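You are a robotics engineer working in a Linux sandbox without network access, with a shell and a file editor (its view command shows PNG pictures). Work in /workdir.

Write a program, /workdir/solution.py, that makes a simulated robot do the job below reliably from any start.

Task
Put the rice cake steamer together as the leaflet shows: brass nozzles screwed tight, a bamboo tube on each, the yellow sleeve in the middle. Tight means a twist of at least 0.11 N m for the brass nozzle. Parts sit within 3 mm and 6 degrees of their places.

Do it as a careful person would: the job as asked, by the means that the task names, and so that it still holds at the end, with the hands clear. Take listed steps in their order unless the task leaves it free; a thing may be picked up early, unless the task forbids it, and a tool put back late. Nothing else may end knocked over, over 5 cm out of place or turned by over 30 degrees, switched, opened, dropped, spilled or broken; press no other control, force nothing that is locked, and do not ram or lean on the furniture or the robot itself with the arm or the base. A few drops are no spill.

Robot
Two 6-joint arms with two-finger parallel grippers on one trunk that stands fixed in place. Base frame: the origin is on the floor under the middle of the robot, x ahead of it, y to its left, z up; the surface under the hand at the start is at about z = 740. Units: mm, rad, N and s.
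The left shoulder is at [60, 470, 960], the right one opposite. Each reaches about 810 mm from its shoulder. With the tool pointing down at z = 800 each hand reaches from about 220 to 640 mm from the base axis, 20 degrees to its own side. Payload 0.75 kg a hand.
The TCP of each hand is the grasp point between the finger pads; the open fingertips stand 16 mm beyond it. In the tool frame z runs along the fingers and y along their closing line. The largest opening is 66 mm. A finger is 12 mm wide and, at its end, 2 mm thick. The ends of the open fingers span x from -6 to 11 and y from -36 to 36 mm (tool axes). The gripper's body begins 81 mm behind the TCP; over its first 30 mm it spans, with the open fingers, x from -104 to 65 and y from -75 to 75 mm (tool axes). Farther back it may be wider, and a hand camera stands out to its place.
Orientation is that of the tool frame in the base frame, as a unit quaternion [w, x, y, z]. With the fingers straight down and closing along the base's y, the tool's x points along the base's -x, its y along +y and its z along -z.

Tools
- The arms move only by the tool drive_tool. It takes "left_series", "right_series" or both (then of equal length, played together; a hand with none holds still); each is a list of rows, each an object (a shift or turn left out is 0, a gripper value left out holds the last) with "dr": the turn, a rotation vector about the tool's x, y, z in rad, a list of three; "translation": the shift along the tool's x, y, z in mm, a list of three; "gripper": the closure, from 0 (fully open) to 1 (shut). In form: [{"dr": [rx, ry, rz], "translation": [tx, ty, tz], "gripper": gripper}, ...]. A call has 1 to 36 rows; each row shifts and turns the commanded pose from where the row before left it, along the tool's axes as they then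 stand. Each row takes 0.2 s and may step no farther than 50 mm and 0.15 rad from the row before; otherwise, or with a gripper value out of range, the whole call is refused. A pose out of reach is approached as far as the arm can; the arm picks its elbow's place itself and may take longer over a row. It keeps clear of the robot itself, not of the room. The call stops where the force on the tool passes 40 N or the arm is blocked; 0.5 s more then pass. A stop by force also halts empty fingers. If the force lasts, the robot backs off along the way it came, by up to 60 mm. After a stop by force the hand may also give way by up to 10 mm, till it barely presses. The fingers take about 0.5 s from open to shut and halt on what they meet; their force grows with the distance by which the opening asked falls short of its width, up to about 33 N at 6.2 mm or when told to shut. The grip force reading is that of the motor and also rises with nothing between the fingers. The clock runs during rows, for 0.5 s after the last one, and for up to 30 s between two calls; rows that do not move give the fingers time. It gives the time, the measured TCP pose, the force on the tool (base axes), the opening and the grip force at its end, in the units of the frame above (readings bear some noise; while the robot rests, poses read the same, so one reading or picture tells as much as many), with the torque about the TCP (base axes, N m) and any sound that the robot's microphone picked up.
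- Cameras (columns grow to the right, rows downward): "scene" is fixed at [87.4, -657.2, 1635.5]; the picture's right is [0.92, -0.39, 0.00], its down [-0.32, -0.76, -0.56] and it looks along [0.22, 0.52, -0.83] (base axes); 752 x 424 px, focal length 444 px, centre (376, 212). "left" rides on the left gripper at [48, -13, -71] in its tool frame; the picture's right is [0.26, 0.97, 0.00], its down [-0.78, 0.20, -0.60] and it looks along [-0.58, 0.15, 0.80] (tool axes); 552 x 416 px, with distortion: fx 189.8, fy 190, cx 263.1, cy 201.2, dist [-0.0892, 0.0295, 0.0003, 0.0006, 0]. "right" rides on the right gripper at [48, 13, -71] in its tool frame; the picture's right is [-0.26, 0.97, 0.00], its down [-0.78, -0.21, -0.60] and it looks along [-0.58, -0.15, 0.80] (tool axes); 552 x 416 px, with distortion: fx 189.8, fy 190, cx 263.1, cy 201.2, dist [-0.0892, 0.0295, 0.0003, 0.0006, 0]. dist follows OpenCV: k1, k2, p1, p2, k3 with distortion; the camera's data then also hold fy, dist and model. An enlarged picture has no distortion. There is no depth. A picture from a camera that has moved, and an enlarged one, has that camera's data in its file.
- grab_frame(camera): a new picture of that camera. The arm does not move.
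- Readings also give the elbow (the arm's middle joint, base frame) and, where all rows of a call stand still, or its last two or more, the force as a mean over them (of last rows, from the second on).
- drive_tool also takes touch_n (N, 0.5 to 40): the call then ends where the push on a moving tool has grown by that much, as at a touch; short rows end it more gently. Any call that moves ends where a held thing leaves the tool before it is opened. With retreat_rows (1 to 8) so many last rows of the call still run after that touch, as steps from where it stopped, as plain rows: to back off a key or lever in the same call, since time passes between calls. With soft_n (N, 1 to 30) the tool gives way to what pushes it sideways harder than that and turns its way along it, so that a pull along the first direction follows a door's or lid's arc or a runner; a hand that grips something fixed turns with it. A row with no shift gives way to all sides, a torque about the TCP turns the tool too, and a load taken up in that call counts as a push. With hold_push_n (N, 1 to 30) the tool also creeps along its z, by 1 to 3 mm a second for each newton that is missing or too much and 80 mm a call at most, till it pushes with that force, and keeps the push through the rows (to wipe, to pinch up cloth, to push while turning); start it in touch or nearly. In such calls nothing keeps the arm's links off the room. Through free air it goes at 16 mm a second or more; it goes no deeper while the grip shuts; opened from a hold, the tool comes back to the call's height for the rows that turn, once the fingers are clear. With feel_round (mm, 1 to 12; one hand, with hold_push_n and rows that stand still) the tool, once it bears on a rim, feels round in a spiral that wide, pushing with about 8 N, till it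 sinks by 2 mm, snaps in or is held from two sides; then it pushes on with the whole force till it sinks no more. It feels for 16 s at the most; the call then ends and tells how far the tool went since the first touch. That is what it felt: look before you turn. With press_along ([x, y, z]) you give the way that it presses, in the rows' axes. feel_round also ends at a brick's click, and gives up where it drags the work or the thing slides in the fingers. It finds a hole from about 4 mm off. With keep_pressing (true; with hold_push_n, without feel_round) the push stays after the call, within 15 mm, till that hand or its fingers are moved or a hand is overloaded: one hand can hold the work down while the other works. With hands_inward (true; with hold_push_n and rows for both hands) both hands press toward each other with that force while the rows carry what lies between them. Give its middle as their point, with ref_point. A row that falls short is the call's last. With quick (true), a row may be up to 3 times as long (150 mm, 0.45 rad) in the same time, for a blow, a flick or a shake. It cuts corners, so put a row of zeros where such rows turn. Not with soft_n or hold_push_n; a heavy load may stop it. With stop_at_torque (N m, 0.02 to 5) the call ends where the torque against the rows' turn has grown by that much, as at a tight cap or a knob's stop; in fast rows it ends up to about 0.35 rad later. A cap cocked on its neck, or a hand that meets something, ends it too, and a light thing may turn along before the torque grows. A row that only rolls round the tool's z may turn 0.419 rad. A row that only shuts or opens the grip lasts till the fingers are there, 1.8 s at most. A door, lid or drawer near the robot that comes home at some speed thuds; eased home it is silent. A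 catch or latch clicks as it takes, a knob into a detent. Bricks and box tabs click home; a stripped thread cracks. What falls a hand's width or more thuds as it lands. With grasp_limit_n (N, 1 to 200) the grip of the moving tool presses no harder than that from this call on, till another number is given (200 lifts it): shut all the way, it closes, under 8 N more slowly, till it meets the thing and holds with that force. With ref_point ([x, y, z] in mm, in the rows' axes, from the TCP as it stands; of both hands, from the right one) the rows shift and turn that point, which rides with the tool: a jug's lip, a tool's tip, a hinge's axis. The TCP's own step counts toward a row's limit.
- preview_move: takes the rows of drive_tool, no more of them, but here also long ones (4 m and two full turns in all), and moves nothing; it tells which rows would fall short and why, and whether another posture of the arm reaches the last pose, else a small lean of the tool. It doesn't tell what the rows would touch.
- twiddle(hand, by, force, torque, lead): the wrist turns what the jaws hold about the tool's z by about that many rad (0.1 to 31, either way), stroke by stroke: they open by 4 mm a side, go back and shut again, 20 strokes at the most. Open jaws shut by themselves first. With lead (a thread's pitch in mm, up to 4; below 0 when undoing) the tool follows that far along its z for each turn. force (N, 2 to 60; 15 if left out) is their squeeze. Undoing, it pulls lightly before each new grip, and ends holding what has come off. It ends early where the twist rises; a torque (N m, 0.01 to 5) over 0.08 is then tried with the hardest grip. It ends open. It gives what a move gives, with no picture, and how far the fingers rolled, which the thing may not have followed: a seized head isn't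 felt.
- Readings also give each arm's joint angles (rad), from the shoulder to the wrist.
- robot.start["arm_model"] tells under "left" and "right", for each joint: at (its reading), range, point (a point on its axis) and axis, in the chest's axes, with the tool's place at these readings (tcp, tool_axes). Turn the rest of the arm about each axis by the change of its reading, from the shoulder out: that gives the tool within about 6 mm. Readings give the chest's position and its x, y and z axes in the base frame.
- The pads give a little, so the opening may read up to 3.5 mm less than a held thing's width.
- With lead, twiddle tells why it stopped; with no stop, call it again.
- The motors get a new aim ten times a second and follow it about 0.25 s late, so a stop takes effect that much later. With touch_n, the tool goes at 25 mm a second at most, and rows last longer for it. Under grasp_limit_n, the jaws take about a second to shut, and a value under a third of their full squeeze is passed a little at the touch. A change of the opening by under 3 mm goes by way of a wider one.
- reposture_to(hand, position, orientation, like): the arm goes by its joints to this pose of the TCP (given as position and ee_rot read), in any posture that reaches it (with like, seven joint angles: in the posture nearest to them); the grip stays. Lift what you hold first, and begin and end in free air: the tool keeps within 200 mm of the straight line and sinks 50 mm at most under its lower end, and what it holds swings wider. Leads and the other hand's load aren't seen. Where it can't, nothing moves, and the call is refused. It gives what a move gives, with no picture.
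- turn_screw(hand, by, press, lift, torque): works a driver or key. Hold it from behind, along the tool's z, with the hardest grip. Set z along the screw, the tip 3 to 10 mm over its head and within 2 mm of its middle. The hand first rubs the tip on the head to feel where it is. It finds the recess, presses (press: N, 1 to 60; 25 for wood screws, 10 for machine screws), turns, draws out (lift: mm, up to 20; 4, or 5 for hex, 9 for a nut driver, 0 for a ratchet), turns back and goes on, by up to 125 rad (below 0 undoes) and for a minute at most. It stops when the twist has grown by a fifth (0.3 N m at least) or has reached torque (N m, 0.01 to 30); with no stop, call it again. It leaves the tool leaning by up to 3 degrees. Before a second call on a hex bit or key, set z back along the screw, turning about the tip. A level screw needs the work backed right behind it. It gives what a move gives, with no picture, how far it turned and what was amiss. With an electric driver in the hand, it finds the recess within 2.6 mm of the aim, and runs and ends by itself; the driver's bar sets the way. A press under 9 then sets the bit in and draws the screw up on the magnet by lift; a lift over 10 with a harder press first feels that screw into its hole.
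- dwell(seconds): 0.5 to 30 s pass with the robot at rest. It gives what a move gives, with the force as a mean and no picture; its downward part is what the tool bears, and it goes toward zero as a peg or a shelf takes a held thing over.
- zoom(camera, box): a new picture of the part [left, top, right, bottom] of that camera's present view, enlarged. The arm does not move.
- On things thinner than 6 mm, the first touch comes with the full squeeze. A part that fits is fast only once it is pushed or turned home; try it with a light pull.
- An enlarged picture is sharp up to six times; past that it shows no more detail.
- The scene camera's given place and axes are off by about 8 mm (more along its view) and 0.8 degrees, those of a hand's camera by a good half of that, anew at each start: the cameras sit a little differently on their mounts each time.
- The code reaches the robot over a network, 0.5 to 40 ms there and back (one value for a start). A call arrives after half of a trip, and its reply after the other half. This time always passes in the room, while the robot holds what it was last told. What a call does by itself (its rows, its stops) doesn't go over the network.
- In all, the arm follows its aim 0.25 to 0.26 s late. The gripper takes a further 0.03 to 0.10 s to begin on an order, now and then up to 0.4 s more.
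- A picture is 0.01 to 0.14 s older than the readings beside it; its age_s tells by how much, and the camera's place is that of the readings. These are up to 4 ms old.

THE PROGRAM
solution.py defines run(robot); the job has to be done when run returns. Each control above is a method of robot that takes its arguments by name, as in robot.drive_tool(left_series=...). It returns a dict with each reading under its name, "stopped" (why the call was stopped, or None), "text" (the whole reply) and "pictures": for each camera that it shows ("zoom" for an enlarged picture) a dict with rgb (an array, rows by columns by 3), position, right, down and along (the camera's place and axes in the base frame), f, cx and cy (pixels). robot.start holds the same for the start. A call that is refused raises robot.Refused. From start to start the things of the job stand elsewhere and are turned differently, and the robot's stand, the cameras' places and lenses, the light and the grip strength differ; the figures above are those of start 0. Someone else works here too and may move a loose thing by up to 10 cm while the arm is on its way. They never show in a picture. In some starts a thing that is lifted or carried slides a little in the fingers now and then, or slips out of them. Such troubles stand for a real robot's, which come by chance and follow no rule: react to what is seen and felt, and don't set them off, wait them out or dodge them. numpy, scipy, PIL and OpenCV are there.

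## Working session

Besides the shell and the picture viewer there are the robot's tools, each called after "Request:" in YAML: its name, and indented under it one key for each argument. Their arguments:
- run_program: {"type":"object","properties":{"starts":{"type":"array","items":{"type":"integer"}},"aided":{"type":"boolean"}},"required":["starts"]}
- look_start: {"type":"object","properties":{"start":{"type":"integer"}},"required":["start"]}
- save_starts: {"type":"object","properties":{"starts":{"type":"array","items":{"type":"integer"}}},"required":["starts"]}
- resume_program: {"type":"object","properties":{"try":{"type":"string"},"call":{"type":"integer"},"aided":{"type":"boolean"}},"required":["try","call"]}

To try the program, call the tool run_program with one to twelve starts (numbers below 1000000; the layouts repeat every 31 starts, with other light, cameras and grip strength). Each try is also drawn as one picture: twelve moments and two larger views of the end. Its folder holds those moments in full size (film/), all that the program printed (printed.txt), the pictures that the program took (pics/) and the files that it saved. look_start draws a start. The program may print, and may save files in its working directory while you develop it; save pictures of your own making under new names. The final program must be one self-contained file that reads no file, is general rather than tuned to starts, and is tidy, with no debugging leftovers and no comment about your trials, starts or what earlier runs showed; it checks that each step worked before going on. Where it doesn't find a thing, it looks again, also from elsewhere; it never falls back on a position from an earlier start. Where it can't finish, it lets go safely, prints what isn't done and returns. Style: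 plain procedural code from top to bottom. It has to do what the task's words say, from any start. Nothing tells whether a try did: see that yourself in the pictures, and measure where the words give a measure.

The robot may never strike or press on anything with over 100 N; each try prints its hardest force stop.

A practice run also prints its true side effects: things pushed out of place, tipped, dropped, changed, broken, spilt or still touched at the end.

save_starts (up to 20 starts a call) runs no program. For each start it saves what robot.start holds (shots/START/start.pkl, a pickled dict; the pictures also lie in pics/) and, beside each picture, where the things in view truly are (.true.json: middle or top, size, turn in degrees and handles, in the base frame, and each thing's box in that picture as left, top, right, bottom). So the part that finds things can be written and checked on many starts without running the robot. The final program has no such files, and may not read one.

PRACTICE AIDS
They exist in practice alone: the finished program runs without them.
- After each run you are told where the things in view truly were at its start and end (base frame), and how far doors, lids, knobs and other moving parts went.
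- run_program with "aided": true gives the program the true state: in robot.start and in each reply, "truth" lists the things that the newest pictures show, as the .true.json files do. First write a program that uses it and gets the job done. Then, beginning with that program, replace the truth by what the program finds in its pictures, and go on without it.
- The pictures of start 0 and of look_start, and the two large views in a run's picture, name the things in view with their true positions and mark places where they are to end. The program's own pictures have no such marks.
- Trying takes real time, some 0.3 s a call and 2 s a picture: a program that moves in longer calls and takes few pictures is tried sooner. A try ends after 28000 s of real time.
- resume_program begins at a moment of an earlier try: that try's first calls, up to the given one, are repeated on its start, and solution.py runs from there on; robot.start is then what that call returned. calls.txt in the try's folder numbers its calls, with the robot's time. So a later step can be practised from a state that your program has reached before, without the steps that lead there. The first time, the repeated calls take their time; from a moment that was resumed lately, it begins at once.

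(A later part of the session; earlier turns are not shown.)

```bash
cd /workdir; cat src/f_find.py src/g_room.py
```

```text
# ---------------------------------------------------------------- finding the things in many views at once

CELL, LAYER, BORDER, FAINT_FIT, FAIR_FIT = 4.0, 8.0, 50, 0.2, 0.33
MAP_X, MAP_Y = np.arange(0, 961, CELL), np.arange(-820, 861, CELL)
COLOURS = ("wood", "bamboo", "brass", "yellow", "red", "green")
OTHER_TILTS = {"nozzle": (((11, 21), 45, 0.55), ((90, 119, 180), 24, 0.3)), "sleeve": (((17,), 45, 0.4),), "tube": ()}


def tints(rgb, white):
    """Warmth, redness and brightness, against the grey of the table."""
    r, g, b = np.moveaxis(np.log(rgb + np.float32(5)) - white, -1, 0)
    return (r + g) / 2 - b, r - g, (r + g) / 2


def balance_colours(hand, views):
    """What grey and what wood look like to a hand's camera."""
    points = grid(np.arange(330, 700, 8), np.arange(-450, 600, 8), [TABLE])
    pixels = [(v, project(v, points)[0]) for v in views if v.hand == hand]
    rgb = np.vstack([lookup(v.rgb, u)[lookup(v.usable, u, False)] for v, u in pixels])
    logs = np.log(rgb + np.float32(5))
    grey = logs[np.abs(logs[:, 0] - logs[:, 2]) < 0.35]
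    S.arm[hand].white = np.median(grey - grey[:, 1:2], 0) + np.median(grey[:, 1])
    warmth, _, brightness = tints(rgb, S.arm[hand].white)
    S.arm[hand].wood = np.median(warmth[(warmth > 0.25) & (warmth < 0.65) & (brightness > -0.1)])


def colours(hand, rgb):
    """How well pixels match each of COLOURS, from 0 to 1."""
    warmth, redness, brightness = tints(rgb, S.arm[hand].white)
    warmth = warmth / S.arm[hand].wood

    def band(value, *knees):
        return np.interp(value, knees, (0, 1, 1, 0))

    golden = band(redness, -0.1, 0.03, 0.5, 0.65)
    return np.stack([band(warmth, 0.45, 0.7, 1.35, 1.7) * band(brightness, -0.9, -0.4, 8, 9) * (redness > -0.1),
                     band(warmth, 1.15, 1.4, 2.2, 2.9) * band(redness - 0.11 * warmth, -0.2, -0.1, 0.05, 0.1),
                     band(warmth, 1.4, 2.0, 4.0, 6.0) * golden, band(warmth, 2.2, 2.9, 20, 21) * golden,
                     band(redness, 0.45, 0.65, 8, 9), band(redness, -9, -8, -0.3, -0.15)], -1)


def overlay(views, z, sample):
    """The weighted mean of what the views show in a level plane."""
    points = grid(MAP_X, MAP_Y, [z]).reshape(len(MAP_X), len(MAP_Y), 3)
    total, weights = None, np.full(points.shape[:2] + (1,), 0.05, np.float32)
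    for view in views:
        x, y, _ = place(view.camera)
        near = tuple(slice(*np.searchsorted(axis, [c - 360, c + 360])) for axis, c in ((MAP_X, x + 120), (MAP_Y, y)))
        pixels = project(view, points[near])[0].astype(np.float32)
        weight = lookup(view.usable, pixels, False) * (250 / length(points[near] - place(view.camera)).clip(200)) ** 3
        values = sample(view, pixels) * weight[..., None].astype(np.float32)
        total = np.zeros(points.shape[:2] + values.shape[2:], values.dtype) if total is None else total
        total[near] += values
        weights[near] += weight[..., None]
    return total / weights


def colour_maps(views, top):
    """For each height up to top, in steps of LAYER: how well each of COLOURS shows there."""
    classes = {id(view): (255 * colours(view.hand, view.rgb)).astype(np.uint8) for view in views}
    return np.array([overlay(views, z, lambda view, pixels: lookup(classes[id(view)], pixels)).astype(np.uint8)
                     for z in np.arange(TABLE + LAYER, top, LAYER)])


def edge_map(views, z):
    """The edges in a level plane, as complex numbers with twice the direction across them."""
    def sample(view, pixels):
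        fine = cv2.resize(pixels, None, fx=2, fy=2)
        gx, gy = (cv2.remap(g, fine, None, cv2.INTER_LINEAR).astype(np.float32) for g in (view.gx, view.gy))
        du, dv = np.moveaxis(cv2.Sobel(fine, -1, 0, 1) + np.complex64(1j) * cv2.Sobel(fine, -1, 1, 0), -1, 0)[..., None]
        doubled = ((gx * du + gy * dv) ** 2).sum(2) / (np.abs(du * dv.conj()) + 1e-6)[..., 0]
        doubled /= np.abs(doubled) + np.float32(1.5 * view.faint) ** 2
        return cv2.GaussianBlur(np.dstack([doubled.real, doubled.imag]), (0, 0), 1.4)[::2, ::2]

    return overlay(views, z, sample) @ [1, 1j]


def moved(image, offset):
    """The inner part of a map, as seen from an offset."""
    i, j = BORDER + int(round(offset[0] / CELL)), BORDER + int(round(offset[1] / CELL))
    return image[i:i + len(MAP_X) - 2 * BORDER, j:j + len(MAP_Y) - 2 * BORDER]


def peaks(scores, poses, count, apart):
    """The best scores and poses, given a map of scores for each pose at the origin."""
    scores = np.array(scores, np.float32)
    best, which, found = scores.max(0), scores.argmax(0), []
    x, y = MAP_X[BORDER:-BORDER, None], MAP_Y[None, BORDER:-BORDER]
    for _ in range(count):
        i, j = np.unravel_index(best.argmax(), best.shape)
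        found.append((best[i, j], at([x[i, 0], y[0, j], 0]) @ poses[which[i, j]]))
        best[np.hypot(x - x[i, 0], y - y[0, j]) < apart] = -9
    return found


def best_first(results):
    return sorted(results, key=lambda result: -result[0])


def flat_guesses(views, wood, kind, feet):
    """Poses at which the outer edge of a boiler, a lid or a board shows."""
    rim, found = FORMS[kind].lines[0], []
    rim = rim[np.abs(rim[:, 3:5]).max(1) > 0.99999][::3]
    for foot in feet:
        edges = edge_map(views, foot + rim[0, 2])
        poses, scores = at(foot * Z) @ about(Z, np.radians(np.arange(0, 180, 3))), []
        for T in poses:
            facing = (edges * np.exp(-2j * yaw_of(T))).real.astype(np.float32)
            score = sum(moved(facing, p) * float(ty**2 - tx**2) for p, (tx, ty) in zip(apply(T, rim[:, :3]), rim[:, 3:5]))
            if "board" in kind:
                score += sum(moved(wood, 0.94 * p) - moved(wood, 1.08 * p) for p in apply(T, rim[:, :3]))
            else:
                score -= sum(moved(wood, 0.7 * p) for p in apply(T, rim[:, :3])) / 2
            scores.append(score / len(rim))
        found += peaks(scores, poses, 8, 35)
    return [T for _, T in best_first(found)]


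def resting_poses(kind, tilts, yaws):
    """A round part over the origin, tilted and turned, with its lowest point at height 0."""
    poses = np.array([about(Z, np.radians(yaw)) @ about(Y, np.radians(tilt)) @ at(-HEIGHT[kind] / 3 * Z)
                      for tilt in tilts for yaw in (yaws if tilt % 180 else [0])])
    return at(-apply(poses, np.vstack(solids(FORMS[kind])))[..., 2:].min(1) * Z) @ poses


def round_guesses(layers, kind, feet, count):
    """Poses at which a round part is filled with its colour, but not what lies beside it."""
    def rings(grow, beyond):
        return np.vstack([ring(radius + grow, z)[::4, :3] for _, _, radius, foot, top in FORMS[kind].rods
                          for z in np.linspace(foot - beyond, top + beyond, int((top - foot) / 16) + 2)])

    def mean_at(points):
        heights = np.clip(np.rint((points[:, 2] - TABLE) / LAYER).astype(int) - 1, 0, len(layers) - 1)
        return sum(moved(layers[k], p) for k, p in zip(heights, points)) / len(points)

    found = []
    for foot in feet:
        for tilt in (0,) if kind == "nozzle" else (0, 90):
            poses, scores = at(foot * Z) @ resting_poses(kind, [tilt], range(0, 180, 12)), []
            for T in poses:
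                hull = cv2.convexHull(apply(T, np.vstack(solids(FORMS[kind])))[:, :2].astype(np.float32))
                beside = [p for p in apply(T, np.vstack([rings(8, -3), rings(-4, 9)]))
                          if cv2.pointPolygonTest(hull, p[:2].tolist(), True) < -5]
                scores.append(mean_at(apply(T, rings(-4, -3))) - 0.6 * mean_at(np.array(beside)))
            found += peaks(scores, poses, count, 26)
    return best_first(found)


def nearest(views, p, count):
    """The views that show a point best."""
    shown = [v for v in views if lookup(v.usable, project(v, p[None])[0], False)[0]]
    return sorted(shown, key=lambda v: length(place(v.camera) - p))[:count]


def best_fit(views, kind, poses, tilt, others):
    """The share and the pose of the best fit near any of the guessed poses."""
    views = nearest(views, apply(poses[0], np.vstack(solids(FORMS[kind]))).mean(0), 6 if kind in HEIGHT else 10)
    across = np.arange(-12, 13, 3)
    poses = scan(views, FORMS[kind], poses, grid(across, across, (-8, -4, 0, 4, 8)), 3, others)
    fits = [fit(views, FORMS[kind], T, (4, 4, 4), tilt, (4, 3, 2, 1.5), others) for T in poses]
    return best_first((share, T) for T, share in fits)[0]


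def clashes(kind, T, others):
    """Whether a round part would share its place with another thing."""
    core = apply(T, grid((-6, 0, 6), (-6, 0, 6), np.linspace(5, HEIGHT[kind] - 5, 8)))
    return any(inside(o.form, apply(inverse(o.pose), core)).any() for o in others)


def find_flat(views, wood, thing, feet, others):
    kind, results = thing.kind, [(FAINT_FIT, None)]
    guesses = flat_guesses(views, wood, kind, feet)
    rivals = [o for o in others if ("board" in o.kind) == ("board" in kind)]
    guesses = [T for T in guesses if place(T)[2] > TABLE + 30 or all(length(place(T) - place(o.pose)) > 110 for o in rivals)]
    for T in guesses[:3]:
        if "board" in kind:
            poses = T @ about(Z, np.radians((0, 180) if kind == "nozzle board" else (0, 90, 180, 270)))
        else:
            poses = T @ about(X, np.array((0, -0.1, 0.1) if kind == "lid" else (0,)))
        results.append(best_fit(views, kind, poses, (4, 4, 3) if kind == "lid" else (0, 0, 3), others))
    thing.pose = best_first(results)[0][1]


def fit_round(views, kind, guess, others):
    """A short part may also lean on a board's edge, and a nozzle may lie in several ways."""
    share, T = best_fit(views, kind, [guess], (4, 4, 8 * (tilt_of(guess) > 1)), others)
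    for tilts, step, enough in OTHER_TILTS[kind]:
        if share < enough and tilt_of(guess) < 1:
            poses = at(place(guess) - 3 * Z) @ resting_poses(kind, tilts, range(0, 360, step))
            share, T = best_first([(share, T), best_fit(views, kind, poses, (8, 8, 8), others)])[0]
    return share, T


def find_round(views, painted, things, feet, others):
    """Find the loose round parts. The surest guesses take their places first."""
    results, others = [], list(others)
    for kind, colour in dict.fromkeys((t.kind, t.colour) for t in things):
        wanted = [t for t in things if t.colour == colour]
        layers = painted[..., COLOURS.index(colour)] / np.float32(255)
        for filled, guess in round_guesses(layers, kind, feet, 3 * len(wanted) + 1):
            if filled < 0.12 or clashes(kind, guess, others):
                continue
            share, T = fit_round(views, kind, guess, others)
            results.append((share * filled**0.3, share, T, wanted))
            thing = next((t for t in wanted if t.pose is None), None)
            if share > 0.4 and not clashes(kind, T, others):
                thing.pose = T
                others.append(thing)
                if thing is wanted[-1]:
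                    break
    for _, share, T, wanted in best_first(results):
        thing = next((t for t in wanted if t.pose is None), None)
        if thing and share > FAINT_FIT and not clashes(thing.kind, T, others):
            thing.pose = T
            others.append(thing)


def confirm(views, thing):
    """Measure a thing where it is believed to be; forget its place if it isn't there."""
    if thing.pose is not None:
        tilt = (0, 0, 3) if thing is S.boiler else (3, 3, 3)
        share, T = best_fit(views, thing.kind, [thing.pose], tilt, but(thing, S.things))
        thing.pose = T if share > FAIR_FIT else None


def straighten(thing):
    """Let a thing rest exactly on the table or on a board. Tells whether it stands level there."""
    if thing.pose[2, 2] < -0.5 and thing.kind in ("tube", "sleeve"):
        thing.pose = thing.pose @ at(HEIGHT[thing.kind] * Z) @ about(X, np.pi)
    foot = place(thing.pose)
    level = TABLE if thing in S.boards else level_at(foot)
    stands = abs(foot[2] - level) < 15 and tilt_of(thing.pose) < np.radians(9 if thing.kind in HEIGHT else 2)
    if stands:
        x, y, _ = apply(thing.pose, HEIGHT.get(thing.kind, 0) / 2 * Z)
        thing.pose = at([x, y, level]) @ about(Z, yaw_of(thing.pose))
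    elif thing.kind in HEIGHT:
        cloud = apply(thing.pose, thing_cloud(thing))
        air = (cloud[:, 2] - level_at(cloud)).min()
        thing.pose = at(-air * Z * (abs(air) < 6)) @ thing.pose
    return stands


def find_things(views):
    """Check the believed places of all things, and search for those that aren't there."""
    painted = colour_maps(views, 930 if S.lid.on else 865)
    wood = painted[0, ..., COLOURS.index("wood")] / np.float32(255)
    for thing in [S.boiler, S.lid] + S.boards:
        confirm(views, thing)
        if thing.pose is None:
            feet = [TABLE, TABLE + BOARD] + [TABLE + RIM - SKIRT] * S.lid.on if thing is S.lid else [TABLE]
            find_flat(views, wood, thing, feet, but(thing, [S.boiler, S.lid] + S.boards))
        if thing.pose is None:
            raise Trouble(f"the {thing.kind} isn't found")
    follow_lid()
    for thing in loose_parts():
        confirm(views, thing)
    lost = [t for t in S.things if t.pose is None]
    feet = [TABLE + BOARD / 2] + [TABLE + RIM - SKIRT + PLATE] * S.lid.on
    find_round(views, painted, lost, feet, but(None, S.things))


def find_clutter(spots):
    """Discs that cover what else stands on the table, from the spots of it that the views share."""
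    spots = spots[(spots[:, 2] > TABLE + 25) & (spots[:, 2] < TABLE + 450) & (spots[:, 0] > 450)]
    for thing in but(None, S.things + S.boards):
        box, local = np.vstack(solids(thing.form)), apply(inverse(thing.pose), spots)
        spots = spots[((local < box.min(0) - 25) | (local > box.max(0) + 25)).any(1)]
    crowded = (length(spots[:, None] - spots) < 60).sum(1) >= 3
    return [ring(25, z + 25, x, y)[::4, :3] for x, y, z in spots[crowded]]


# ---------------------------------------------------------------- room for the hand, on maps of height

FINE, MAP_CORNER, MAP_SIZE = 2.0, np.array([-100, -900]), (900, 520)
FINGER_MARGINS, BODY_MARGINS, TRAVEL_MARGIN = np.array([3, 6, 10, 16]), np.array([8, 11, 15, 22]), 22
CROWDING = np.array([np.inf, 4.0, 1.6, 0.5, 0.0])  # the cost of a pose, by the number of margins that it keeps
# A finger's sections in the tool's axes: z, x from, x to, y from, y to; y counts from half of the opening.
FINGER = np.array([(-72, -32, 10, 7, 30), (-55, -32, 24, 7, 30), (-30, -19, 16.5, 5, 22.5), (16, -2, 7.5, 0, 2.5)])


def skin(low, high):
    points = grid(*[np.linspace(a, b, int((b - a) / 15) + 2) for a, b in zip(low, high)])
    return points[((points == low) | (points == high)).any(1)]


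BODY = np.vstack([skin((-32, -75, -100), (10, 75, -72)), skin((42, -26, -90), (66, 26, -66)),
                  skin((-104, -22, -130), (-55, 22, -93))] + [ring(42, z)[::8, :3] for z in range(-230, -90, 20)])


def finger_cloud(width):
    z = np.r_[16, 12, 7:-73:-7]
    x0, x1, y0, y1 = (np.interp(z, FINGER[:, 0], column) for column in FINGER.T[1:])
    points = np.vstack([np.c_[x, y, z] for x, y in ((x0, y0), (x1, y0), (x0, y1), (x1, y1), ((x0 + x1) / 2, y1))])
    return np.vstack([finger_points(points, side, width) for side in (1, -1)])


def height_map(things, margins):
    """For each margin: the greatest height within that distance."""
    heights = np.full(MAP_SIZE, TABLE, np.float32)
    pieces = S.clutter + [apply(t.pose, piece) for t in but(None, things + S.boards) for piece in solids(t.form)]
    for piece in sorted(pieces, key=lambda piece: piece[:, 2].max()):
        cells = np.rint((piece[:, :2] - MAP_CORNER) / FINE).astype(np.int32)
        cv2.fillConvexPoly(heights, cv2.convexHull(cells), piece[:, 2].max())
    discs = [cv2.getStructuringElement(cv2.MORPH_ELLIPSE, (2 * int(np.ceil(m / FINE)) + 1,) * 2) for m in margins]
    return np.dstack([cv2.dilate(heights, disc) for disc in discs])


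def headroom(heights, poses, cloud):
    """For each pose and margin: how far the cloud stays over the map."""
    points = apply(poses, cloud)
    return (points[..., 2:] - lookup(heights, (points[..., :2] - MAP_CORNER) / FINE, TABLE)).min(-2)


def surroundings(things, between_fingers=None):
    return height_map(but(between_fingers, things), FINGER_MARGINS), height_map(things, BODY_MARGINS)


def strain(hand, poses):
    """The cost of reaching each series of poses; infinite where the arm can't."""
    q = backward(hand, poses)
    least = np.where((np.abs(np.diff(q, axis=-2)) > 1.2).any((-1, -2)), -1, slack(hand, q).min(-1))
    return np.where(least > 0.04, 2.5 * np.clip(1 - least / 0.25, 0, 1), np.inf)


def awkwardness(hand, poses, width, around, lift):
    """The cost of tool poses that the hand comes down to from lift mm above."""
    cost = strain(hand, at(np.linspace(0, lift, 4)[:, None] * Z) @ poses[:, None])
    cost[np.abs(poses[:, 2, 1]) > 0.4] = np.inf
    fine = np.isfinite(cost)
    if fine.any():
        kept = headroom(around[0], poses[fine], finger_cloud(width)) > 1.5
        kept &= headroom(around[1], poses[fine], BODY) > 0.6 * BODY_MARGINS
        cost[fine] += CROWDING[kept.sum(1)] + 2 * np.abs(poses[fine, 2, 1])
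    return cost


def route(hand, A, B, heights, cloud):
    """The lowest clear way from A to B: up, across by the joints, and down. Gives its two corners' joint angles."""
    def clear(q):
        return headroom(heights, forward(hand, q), cloud)[:, 0] > 16

    ends = []
    for T in (A, B):
        q = backward(hand, at(np.arange(0, 280, 14)[:, None] * Z) @ T)
        q = q[np.cumprod(slack(hand, q) > -0.04) > 0]
        ends.append(q[clear(q)])
    for i, j in sorted(np.ndindex(len(ends[0]), len(ends[1])), key=lambda pair: sum(pair) + max(pair)):
        if clear(np.linspace(ends[0][i], ends[1][j], 36)).all():
            return ends[0][i], ends[1][j]
    return None


def hand_cloud(width, held=None, hold=None):
    return np.vstack([finger_cloud(width), BODY] + ([apply(hold, thing_cloud(held))] if held else []))


def travel(hand, T):
    """Take the hand, with what it holds, over all things to a pose."""
    heights = height_map(but(S.held, S.things), [TRAVEL_MARGIN])
    tops = route(hand, tool(hand), T, heights, hand_cloud(opening(hand), S.held, S.hold))
    if tops is None:
        raise Trouble(f"the {hand} hand has no clear way")
    if gap(tool(hand), forward(hand, tops[0]))[0] > 1:
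        line(hand, forward(hand, tops[0]))
    drive(hand, swing_path(hand, joints(hand), tops[1], 130 if S.held else 180))
    if gap(T, forward(hand, tops[1]))[0] > 1:
        line(hand, T)


def park(hand):
    T = pointing([250, SIDE[hand] * 470, 1050])
    if gap(tool(hand), T)[0] > 60:
        travel(hand, T)


def take_turn(hand):
    """One arm works at a time."""
    park("left" if hand == "right" else "right")
```

```bash
cd /workdir; cat src/h_plan.py src/i_act.py
```

```text
# ---------------------------------------------------------------- choosing grips and places

# Where a thing is gripped (y and heights), how far beyond the TCP that point lies in the fingers (depths),
# the tool's leans in degrees with the best one first, and the thickness between the pads.
GRIPS = {
    "boiler": Bag(y=54, heights=(50,), depths=(8,), leans=(0, 12, 24, 35), size=2),
    "lid": Bag(y=TAB_Y, heights=(PLATE + 11,), depths=(8,), leans=(0, 10, 20, 30), size=7),
    "nozzle": Bag(y=0, heights=(24.5,), depths=(8,), leans=(0, 10, 20, 30, 60, 75, 90), size=18),
    "tube": Bag(y=0, heights=(88, 62), depths=(0, 9), leans=(35, 0, 15, 25, 45, 55, 65), size=28),
    "sleeve": Bag(y=0, heights=(40, 28), depths=(0, 9), leans=(40, 0, 15, 28, 50, 60), size=38),
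}
ENTRY = {"lid": SKIRT, "nozzle": STUD_TOP - PLATE - THREAD, "tube": HEIGHT["nozzle"] - DISC_TOP, "sleeve": HEIGHT["tube"]}
HOVER, OPEN_WIDE, OPEN_NARROW = 14.0, 24.0, 16.0
UPRIGHT_REACH, LEANING_REACH = 572.0, 650.0  # from a shoulder, with the tool straight down and with it leaning


def grips(kind, slides=(0,)):
    """Tool poses in a thing's frame, each with a cost."""
    g = GRIPS[kind]
    x, height, depth, lean, heading = grid(slides, g.heights, g.depths, g.leans, (0,) if kind in HEIGHT else (0, np.pi)).T
    poses = pointing(np.c_[x, 0 * x + g.y, height], heading, np.radians(lean)) @ at(-depth[:, None] * Z)
    return poses, np.abs(lean - g.leans[0]) / 20 + (height != g.heights[0]) + 0.4 * (depth != g.depths[0]) + np.abs(x) / 30


def alike(kind, T, flips=False):
    """All the poses that put a thing in the same place."""
    if kind not in HEIGHT:
        return T @ about(Z, np.array([0, np.pi]))
    T = at(place(T)) @ about(Z, np.arctan2(T[1, 2], T[0, 2])) @ about(Y, tilt_of(T))
    poses = T @ about(Z, np.radians(np.arange(0, 360, 10)))
    if kind != "nozzle" and flips and tilt_of(T) > 1:
        return np.vstack([poses, poses @ at(HEIGHT[kind] * Z) @ about(X, np.pi)])
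    return poses


def costs(kind, poses, spare, around, lift, wanted=None):
    """The cost of holding a thing, for each hand, grip and pose of the thing."""
    tools = grips(kind)[0]
    table = np.full((len(SIDE), len(tools), len(poses)), np.inf)
    for h, g in np.argwhere(np.ones(table.shape[:2]) if wanted is None else wanted):
        table[h, g] = awkwardness(list(SIDE)[h], poses @ tools[g], GRIPS[kind].size + spare, around, lift)
    return table


def pick_options(thing):
    others = but(thing, S.things)
    around, starts = surroundings(others), alike(thing.kind, thing.pose, True)
    table = costs(thing.kind, starts, OPEN_WIDE, around, 100) + grips(thing.kind)[1][:, None]
    return Bag(thing=thing, around=around, heights=height_map(others, [TRAVEL_MARGIN]), starts=starts, costs=table)


def best_way(picks, goals, put_costs):
    """The cheapest pair of a pick and a put that the same grip joins by a clear route, or None."""
    thing, options = picks.thing, []
    tools = grips(thing.kind)[0]
    for h, g in np.argwhere(np.isfinite(picks.costs.min(2) + put_costs.min(2))):
        hand, total = list(SIDE)[h], picks.costs[h, g][:, None] + put_costs[h, g]
        turning = np.abs(backward(hand, picks.starts @ tools[g])[:, None] - backward(hand, goals @ tools[g]))
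        total = total + 0.12 * np.nan_to_num(turning).sum(2)
        for i, j in zip(*np.unravel_index(np.argsort(total, None)[:12:4], total.shape)):
            options.append(Bag(cost=total[i, j], hand=hand, thing=thing, grip=tools[g], start=picks.starts[i], goal=goals[j]))
    for way in sorted(options, key=lambda way: way.cost)[:15]:
        cloud = hand_cloud(GRIPS[thing.kind].size, thing, inverse(way.grip))
        if np.isfinite(way.cost) and route(way.hand, way.start @ way.grip, way.goal @ way.grip, picks.heights, cloud):
            return way
    return None


def mounting(thing, stud):
    """Where a thing is to go, on what, and the costs of putting it there. A sleeve may be let go on the way down."""
    kind = thing.kind
    under = {"lid": S.boiler, "nozzle": S.lid, "tube": mounted("nozzle", stud), "sleeve": mounted("tube", stud)}[kind]
    goal = S.boiler.pose @ at((RIM - SKIRT) * Z) if kind == "lid" else seat(kind, stud, False)
    around = surroundings(but(thing, S.things), under if kind == "sleeve" else None)
    goals, tables = [], []
    for drop in (0, 12, 25, 40, 55, 70) if kind == "sleeve" else (0,):
        goals.append(alike(kind, at(drop * Z) @ goal))
        tables.append(costs(kind, goals[-1], OPEN_NARROW, around, ENTRY[kind] - drop + 30) + drop / 12 + 6 * (drop > 40))
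    return Bag(under=under, seat=goal, goals=np.vstack(goals), costs=np.dstack(tables))


def way_to_mount(picks, target):
    """way.entry is the height over the goal at which the thing meets what it goes on."""
    way = best_way(picks, target.goals, target.costs)
    if way:
        way.under, way.entry = target.under, ENTRY[picks.thing.kind] - (way.goal - target.seat)[2, 3]
    return way


def on_table(points, margin):
    """Which points lie within the outline of all that stands on the table."""
    return np.array([cv2.pointPolygonTest(S.table, p[:2].tolist(), True) > margin for p in points])


def free_spots(thing, heights, keep_off):
    """Level spots with room round them, and their costs."""
    spots = grid(np.arange(240, 700, 15), np.arange(-600, 620, 15), [0])
    spots[:, 2] = level_at(spots)
    free = lookup(heights, (spots[:, :2] - MAP_CORNER) / FINE)[:, 0] < spots[:, 2] + 1
    free &= np.all([level_at(spots + p) == spots[:, 2] for p in ring(26, 0)[::6, :3]], axis=0)
    for T in keep_off:
        free &= ~over(Bag(form=FORMS["boiler"], pose=T), spots, 60)
    spots = spots[free][on_table(spots[free], 30)]
    taken = np.vstack([apply(t.pose, thing_cloud(t)) for t in but(thing, S.things)])[::5, :2]
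    room = np.array([length(taken - p[:2]).min() for p in spots])
    cost = length(spots - place(thing.pose)) / 150 + np.clip(85 - room, 0, None) / 12
    return spots[room > 38], cost[room > 38]


def standing(kind, spot):
    """Poses to set a part down in, with their costs. A nozzle also drops onto its foot from a slant."""
    tilts = (0, 38) if kind == "nozzle" else (0,)
    poses = at(spot + 0.5 * Z) @ resting_poses(kind, tilts, range(0, 360, 10))
    poses = np.vstack([alike(kind, poses[0]), poses[1:] @ about(Z, np.pi)])
    return poses, 3 * (tilt_of(poses) > 0.1)


def way_aside(picks, keep_off=(), target=None):
    """A way to stand a part on a free spot; with a target, on one from which it can go on to there."""
    thing, best = picks.thing, None
    spots, spot_costs = free_spots(thing, picks.heights, keep_off)
    if target:
        spot_costs = spot_costs + length(spots - place(target.seat)) / 200
    least = picks.costs.min() + (target.costs.min() if target else 0)
    wanted, tried = np.isfinite(picks.costs.min(2)), np.full((1, 3), np.inf)
    for k in np.argsort(spot_costs):
        if len(tried) > 60 or (best and best.cost < spot_costs[k] + least + 2.5):
            break
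        if length(tried - spots[k]).min() < 35:
            continue
        tried = np.vstack([tried, spots[k]])
        goals, extra = standing(thing.kind, spots[k])
        way = best_way(picks, goals, costs(thing.kind, goals, OPEN_WIDE, picks.around, 100, wanted) + extra)
        if way:
            way.under, way.entry, way.onward = None, 0, 0
            if target:
                again = costs(thing.kind, goals[:36], OPEN_WIDE, picks.around, 100, np.isfinite(target.costs.min(2)))
                way.onward = (again.min(2) + target.costs.min(2) + grips(thing.kind)[1]).min()
            way.cost += spot_costs[k] + way.onward
            best = way if way.cost < (best.cost if best else np.inf) else best
    return best


def stud_reach(poses):
    """How far each stud of a boiler is from each shoulder."""
    studs = apply(poses, np.outer(STUDS, X))
    return np.stack([length((studs - shoulder(hand))[..., :2]) for hand in SIDE], -1)


def out_of_reach(poses):
    """By how much the studs of a boiler are too far for screwing from straight above."""
    return stud_reach(poses).min(-1).max(-1) - UPRIGHT_REACH


def drag_grips(thing, path):
    """Grips that can slide a boiler or a lid along a path, cheapest first."""
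    tools, grip_costs = grips(thing.kind, (0, -35, 35, -70, 70) if thing is S.boiler else (0,))
    tools, grip_costs = np.vstack([tools, about(Z, np.pi) @ tools]), np.tile(grip_costs, 2)
    stops = np.vstack([at(60 * Z) @ path[:1], path, at(40 * Z) @ path[-1:]])
    options = [Bag(hand=hand, thing=thing, start=thing.pose, grip=G, cost=cost) for hand in SIDE
               for G, cost in zip(tools, grip_costs + strain(hand, stops @ tools[:, None])) if np.isfinite(cost)]
    return sorted(options, key=lambda way: way.cost)


def way_to_drag(thing, path):
    around, options = surroundings(but(thing, S.things)), drag_grips(thing, path)
    for way in options:
        way.cost += awkwardness(way.hand, path @ way.grip, GRIPS[thing.kind].size + OPEN_WIDE, around, 0).max()
    return min((way for way in options if np.isfinite(way.cost)), key=lambda way: way.cost, default=None)


def slide_path(A, B):
    far, angle = gap(A, B)
    return np.array([between(A, B, share) for share in np.linspace(0, 1, int(far / 15 + angle / 0.12) + 2)])


def in_the_way(path):
    """The loose parts that the boiler would touch on a path, or would stand too near at its end."""
    def touches(part, T, margin):
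        return (np.abs(apply(inverse(T), part)[..., :2]) < np.add((133, 55), margin)).all(-1).any()

    clouds = [(t, apply(t.pose, thing_cloud(t))[::4]) for t in loose_parts()]
    return [t for t, part in clouds if touches(part, path[len(path) // 4:], 12) or touches(part, path[-1], (12, 20))]


def boiler_path():
    """The path to slide the boiler to where all studs can be screwed from above, or at least nearer to that."""
    rim, start = loop(115, 55, 8, 0, spacing=6)[::3, :3], S.boiler.pose
    x, y, yaw = grid(np.arange(280, 620, 8), np.arange(-260, 300, 8), np.radians(np.arange(0, 180, 10))).T
    turns = (yaw - yaw_of(start) + np.pi / 2) % np.pi - np.pi / 2
    poses = at(np.c_[x, y, 0 * x + TABLE]) @ about(Z, yaw_of(start) + turns)
    excess = out_of_reach(poses)
    cost = length(place(poses) - place(start)) / 150 + 0.3 * np.abs(turns) + np.abs(yaw - np.pi / 2)
    cost += 10 * (excess > 0) + np.clip(excess + 15, 0, None) / 15
    cost += np.clip(stud_reach(poses).max((-1, -2)) - LEANING_REACH, 0, None) / 30
    cost[(excess > out_of_reach(start) - 10) & (excess > 0)] = np.inf
    best, best_cost = None, np.inf
    for k in np.argsort(cost):
        if cost[k] >= best_cost:
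            break
        footprint = apply(poses[k], rim)
        if any(over(board, footprint, 10).any() for board in S.boards) or not on_table(footprint[::4], -12).all():
            continue
        path = slide_path(start, poses[k])
        if any(over(board, apply(path[len(path) // 4:], rim), 5).any() for board in S.boards):
            continue
        total = cost[k] + 1.5 * len(in_the_way(path))
        if total < best_cost:
            total += min((way.cost for way in drag_grips(S.boiler, path)), default=np.inf) / 2
        if total < best_cost:
            best, best_cost = path, total
    if best is None:
        raise Trouble("the boiler can't be brought within reach")
    return best


def viewpoint(things):
    """A hand and a pose of it from which the camera sees the first thing whole, and the others with it."""
    points = np.vstack([apply(t.pose, thing_cloud(t))[::5] for t in things])
    heading, lean, distance = grid(np.radians(np.arange(0, 360, 15)), np.radians((0, 12, 25)), (130, 160, 190)).T
    poses = pointing(middle(things[0]), heading, lean) @ at(-distance[:, None] * Z)
    clear = headroom(height_map(S.things, [TRAVEL_MARGIN]), poses, hand_cloud(WIDEST))[:, 0] > 20
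    options = []
    for hand, arm in S.arm.items():
        pixels = project(arm.blank, apply(inverse(poses @ arm.mount), points))[0]
        cost = strain(hand, poses[:, None]) + distance / 60 + lean - 12 * lookup(arm.blank.usable, pixels, False).mean(1)
        cost += np.where(clear, 0, np.inf) + 0.15 * np.nan_to_num(np.abs(backward(hand, poses) - joints(hand))).sum(1)
        options.append((cost.min(), hand, poses[cost.argmin()]))
    cost, hand, T = min(options, key=lambda option: option[0])
    if not np.isfinite(cost):
        raise Trouble(f"no camera gets a view of the {things[0]}")
    return hand, T


# ---------------------------------------------------------------- looking, picking and putting

def look(hand, things):
    """An enlarged view of these things."""
    blank = S.arm[hand].blank
    points = apply(inverse(camera_of(hand, motors(hand))), np.vstack([corners(t) for t in things]))
    size = np.array(blank.usable.shape[::-1], float)
    pixels = project(blank, points)[0].clip(0, size)
    half = size / 2 * np.clip(((np.ptp(pixels, axis=0) + 40) / size).max(), 0.2, 1)
    centre = np.clip((pixels.min(0) + pixels.max(0)) / 2, half, size - half)
    return hand_view(hand, snapshot(hand, np.r_[centre - half, centre + half]))


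def measure(view, thing, shift, tilt, variants=np.eye(4)[None]):
    """Fit a thing to a close view. If it doesn't fit well, it is searched for nearby, also in turned variants."""
    others, reaches = but(thing, S.things), (5, 3, 2, 1.2, 0.8, 0.6)
    T, share = fit([view], thing.form, thing.pose, shift, tilt, reaches, others)
    if share < 0.6:
        poses, across = at(place(thing.pose)) @ variants @ at(-place(thing.pose)) @ thing.pose, np.arange(-14, 15, 2)
        shifts = grid(across, across, across[1::2] if shift[2] > 2 else [0])
        for guess in scan([view], thing.form, poses, shifts, 2, others):
            T, share = max((T, share), fit([view], thing.form, guess, shift, tilt, reaches[1:], others), key=lambda f: f[1])
    if share < 0.42:
        raise Trouble(f"the {thing} isn't seen where it should be")
    thing.pose = T
    if thing is S.lid:
        follow_lid()


def measure_resting(view, thing):
    level = tilt_of(thing.pose) < 0.02 and thing.stud is None
    spin = 3 * (thing.kind not in HEIGHT or tilt_of(thing.pose) > 1)
    measure(view, thing, (4, 4, 1.5 if level else 2), (0, 0, spin) if level else (2, 2, spin))


def measure_held(hand, view):
    """The thing may have slid or swung between the pads."""
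    S.held.pose = tool(hand) @ S.hold
    swings = np.array([frame(turn(angle * tool(hand)[:3, 1]), 0 * Z) for angle in np.radians(np.arange(-20, 21, 5))])
    measure(view, S.held, (3, 3, 3), (4, 4, 3 * (S.held is S.lid)), swings)
    S.hold = inverse(tool(hand)) @ nearest_alike(S.held, tool(hand) @ S.hold)


def nearest_alike(thing, T):
    """The thing's pose, but for a half turn of the lid or the boiler that brings it nearer to T."""
    if thing.kind in HEIGHT:
        return thing.pose
    return min(alike(thing.kind, thing.pose), key=lambda pose: gap(pose, T)[1])


def hover_over(thing, T):
    """The tool pose T, raised till the fingertips are over the thing."""
    extra = 0 if thing.kind in HEIGHT else 20
    return at((corners(thing)[:, 2].max() + 16 + 12 + extra - T[2, 3]) * Z) @ T


def grasp(way):
    """Measure a thing from just above, and grip it. Tells whether it stood near enough to the plan for that."""
    hand, thing, size = way.hand, way.thing, GRIPS[way.thing.kind].size
    thing.pose = way.start
    take_turn(hand)
    jaws(hand, size + OPEN_WIDE)
    travel(hand, hover_over(thing, thing.pose @ way.grip))
    measure_resting(look(hand, [thing]), thing)
    start = nearest_alike(thing, way.start)
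    if gap(start @ way.grip, way.start @ way.grip)[0] > 7:
        return False
    T = start @ way.grip
    settle(hand, hover_over(thing, T), within=2.5)
    line(hand, at(5 * Z) @ T, 50)
    settle(hand, T, within=0.9)
    jaws(hand, 0)
    if abs(opening(hand) - size + 1) > 3.5:
        raise Trouble(f"the fingers didn't close on the {thing}")
    S.held, S.hold, S.taken_at = thing, inverse(T) @ start, T
    return True


def release(hand, spare):
    """Let go, and lift the fingers clear."""
    thing, S.held = S.held, None
    thing.pose = tool(hand) @ S.hold
    jaws(hand, GRIPS[thing.kind].size + spare)
    line(hand, hover_over(thing, tool(hand)), 60)


def lower(hand, goal, entry):
    """Lower the held thing along the goal's axis till it is there or stays put. Gives the height that is left."""
    def height():
        return apply(inverse(goal) @ tool(hand), place(S.hold))[2]

    settle(hand, goal @ at((entry + 3) * Z) @ inverse(S.hold), place(S.hold), 0.5)
    stalled = 0
    while height() > 0.6 and stalled < 6:
        before = height()
        step = np.clip(before - 3, 2.5, 2.5 if before > entry - 4 else 16)
        step_to(hand, goal @ at((before - min(step, before + 1)) * Z) @ inverse(S.hold))
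        stalled = 0 if before - height() > 0.6 * step else stalled + step - before + height()
    return height()


def put(way):
    """Bring the held thing over its goal, measure both there, and lower it."""
    hand, thing, under, goal = way.hand, way.thing, way.under, way.goal
    above = at((way.entry + HOVER) * Z)
    travel(hand, above @ goal @ inverse(S.hold))
    for _ in range(4):
        thing.pose = tool(hand) @ S.hold
        view = look(hand, [thing, under] if under else [thing])
        measure_held(hand, view)
        if under:
            before = under.pose
            measure_resting(view, under)
            goal = nearest_alike(under, before) @ inverse(before) @ goal
        if gap(S.hold, inverse(way.grip))[1] > 0.35:
            raise Trouble(f"the {thing} has swung in the fingers")
        settle(hand, above @ goal @ inverse(S.hold), place(S.hold), 2.5)
        if lower(hand, goal, way.entry) < min(4, 0.5 * way.entry if under else 4):
            settle(hand, goal @ inverse(S.hold), place(S.hold), 0.7, axes=(1, 1, 0))
            return
        line(hand, above @ goal @ inverse(S.hold), 50)
    raise Trouble(f"the {thing} doesn't go down into its place")


def carry(way):
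    """Move a thing, and see that it has come to rest as it should."""
    hand, thing = way.hand, way.thing
    if not grasp(way):
        return
    thing.stud, S.lid_seen = None, S.lid_seen and not way.under
    put(way)
    release(hand, OPEN_NARROW if way.under else OPEN_WIDE)
    if thing is S.lid:
        thing.on = True
        follow_lid()
        return
    if way.under:
        thing.pose = at((way.entry - ENTRY[thing.kind]) * Z) @ thing.pose
    else:
        thing.pose = at([*apply(thing.pose, 10 * Z)[:2], level_at(place(thing.pose))])
    measure(look(hand, [thing]), thing, (3, 3, 2), (2, 2, 0) if way.under else (0, 0, 0))
    if way.under:
        note_stud(thing)
        if thing.stud is None:
            raise Trouble(f"the {thing} doesn't sit on its stud")


def drag(way, path):
    """Slide the boiler or the lid on what it stands on."""
    hand, thing = way.hand, way.thing
    if not grasp(way):
        return
    rest_height = tool(hand)[2, 3]
    start, goal = tool(hand) @ S.hold, path[-1] if thing is S.boiler else None
    if goal is None:
        goal = path[-1] @ inverse(path[0]) @ start
    goal = at((start - goal)[2, 3] * Z) @ goal
    lift = at(6 * Z * (thing is S.boiler))
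    far, angle = gap(start, goal)
    shares = eased((far + 150 * angle) / 9)
    S.taken_at = None
    drive(hand, backward(hand, np.array([lift @ between(start, goal, share) @ inverse(S.hold) for share in shares])))
    settle(hand, goal @ inverse(S.hold), place(S.hold), 0.7 if thing is S.lid else 2.5)
    release(hand, OPEN_NARROW)
    thing.pose = at((start - thing.pose)[2, 3] * Z) @ at(place(thing.pose)) @ about(Z, yaw_of(thing.pose))
    if thing is S.lid:
        S.lid_seen = False
        follow_lid()
    else:
        inspect([thing])


def inspect(things):
    """Measure the boiler, or the lid and the boiler, from well above."""
    hand, T = viewpoint(things)
    take_turn(hand)
    jaws(hand, WIDEST)
    travel(hand, T)
    view = look(hand, things)
    for thing in things:
        measure(view, thing, (4, 4, 1.5), (2, 2, 3) if thing is S.lid else (0, 0, 3), about(Z, np.radians((0, -4, 4, -8, 8))))


# ---------------------------------------------------------------- screwing

PITCH, STROKE, SPIGOT_GRIP = 1.5, 5.4, 31.5
WRIST_STIFFNESS = 7.3  # N m for each rad that the last joint lags behind its aim
TWIST_ENOUGH, TWIST_LEAST = 0.17, 0.135  # N m; the job asks for 0.11


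def twist(hand):
    return SIDE[hand] * (motors(hand)[5] - S.arm[hand].aim[5]) * WRIST_STIFFNESS


def screw_stroke(hand, turned):
    """Turn the gripped nozzle through one stroke. Gives the turn so far, and whether it has come up tight."""
    idle, last, end = S.idle_twist, 0, turned + STROKE
    while turned < end - 0.01:
        step = min(0.8 if turned < 4.6 * np.pi and last < 0.1 else 0.27, end - turned)
        roll(hand, step, step * PITCH / (2 * np.pi))
        turned, now = turned + step, twist(hand) - idle
        if now > TWIST_ENOUGH or min(now, last) > TWIST_LEAST:
            return turned, True
        last = now
    return turned, False


def screw(nozzle):
    """Screw a nozzle down by its spigot, stroke by stroke, till the twist shows that it is tight."""
    hand = min(SIDE, key=lambda hand: length(place(nozzle.pose) - shoulder(hand)))
    wrist = backward(hand, pointing(place(nozzle.pose) + SPIGOT_GRIP * Z))[5] - S.arm[hand].offsets[5]

    def pose(height):
        return pointing(apply(nozzle.pose, 24 * Z) + (height - 24) * Z, STROKE / 2 - SIDE[hand] * wrist)

    take_turn(hand)
    jaws(hand, 34)
    travel(hand, pose(SPIGOT_GRIP + 30))
    turned, S.lid_seen = 0, False
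    for _ in range(8):
        measure(look(hand, [nozzle]), nozzle, (3, 3, 2), (2, 2, 0))
        line(hand, pose(SPIGOT_GRIP + 4), 40)
        settle(hand, pose(SPIGOT_GRIP), within=0.5)
        roll(hand, 0.1)
        S.idle_twist = twist(hand)
        jaws(hand, 0)
        if abs(opening(hand) - GRIPS["nozzle"].size + 1) > 3.5:
            raise Trouble("the fingers didn't close on the nozzle")
        roll(hand, 0, 2.0)
        turned, tight = screw_stroke(hand, turned)
        jaws(hand, 34)
        rise(hand, 9, 40)
        roll(hand, SIDE[hand] * motors(hand)[5] - STROKE / 2)
        if tight:
            measure(look(hand, [nozzle]), nozzle, (3, 3, 2), (2, 2, 0))
            nozzle.tight = apply(inverse(S.lid.pose), place(nozzle.pose))[2] < PLATE + 2.2
            if nozzle.tight:
                return
    raise Trouble("a nozzle doesn't come up tight")
```

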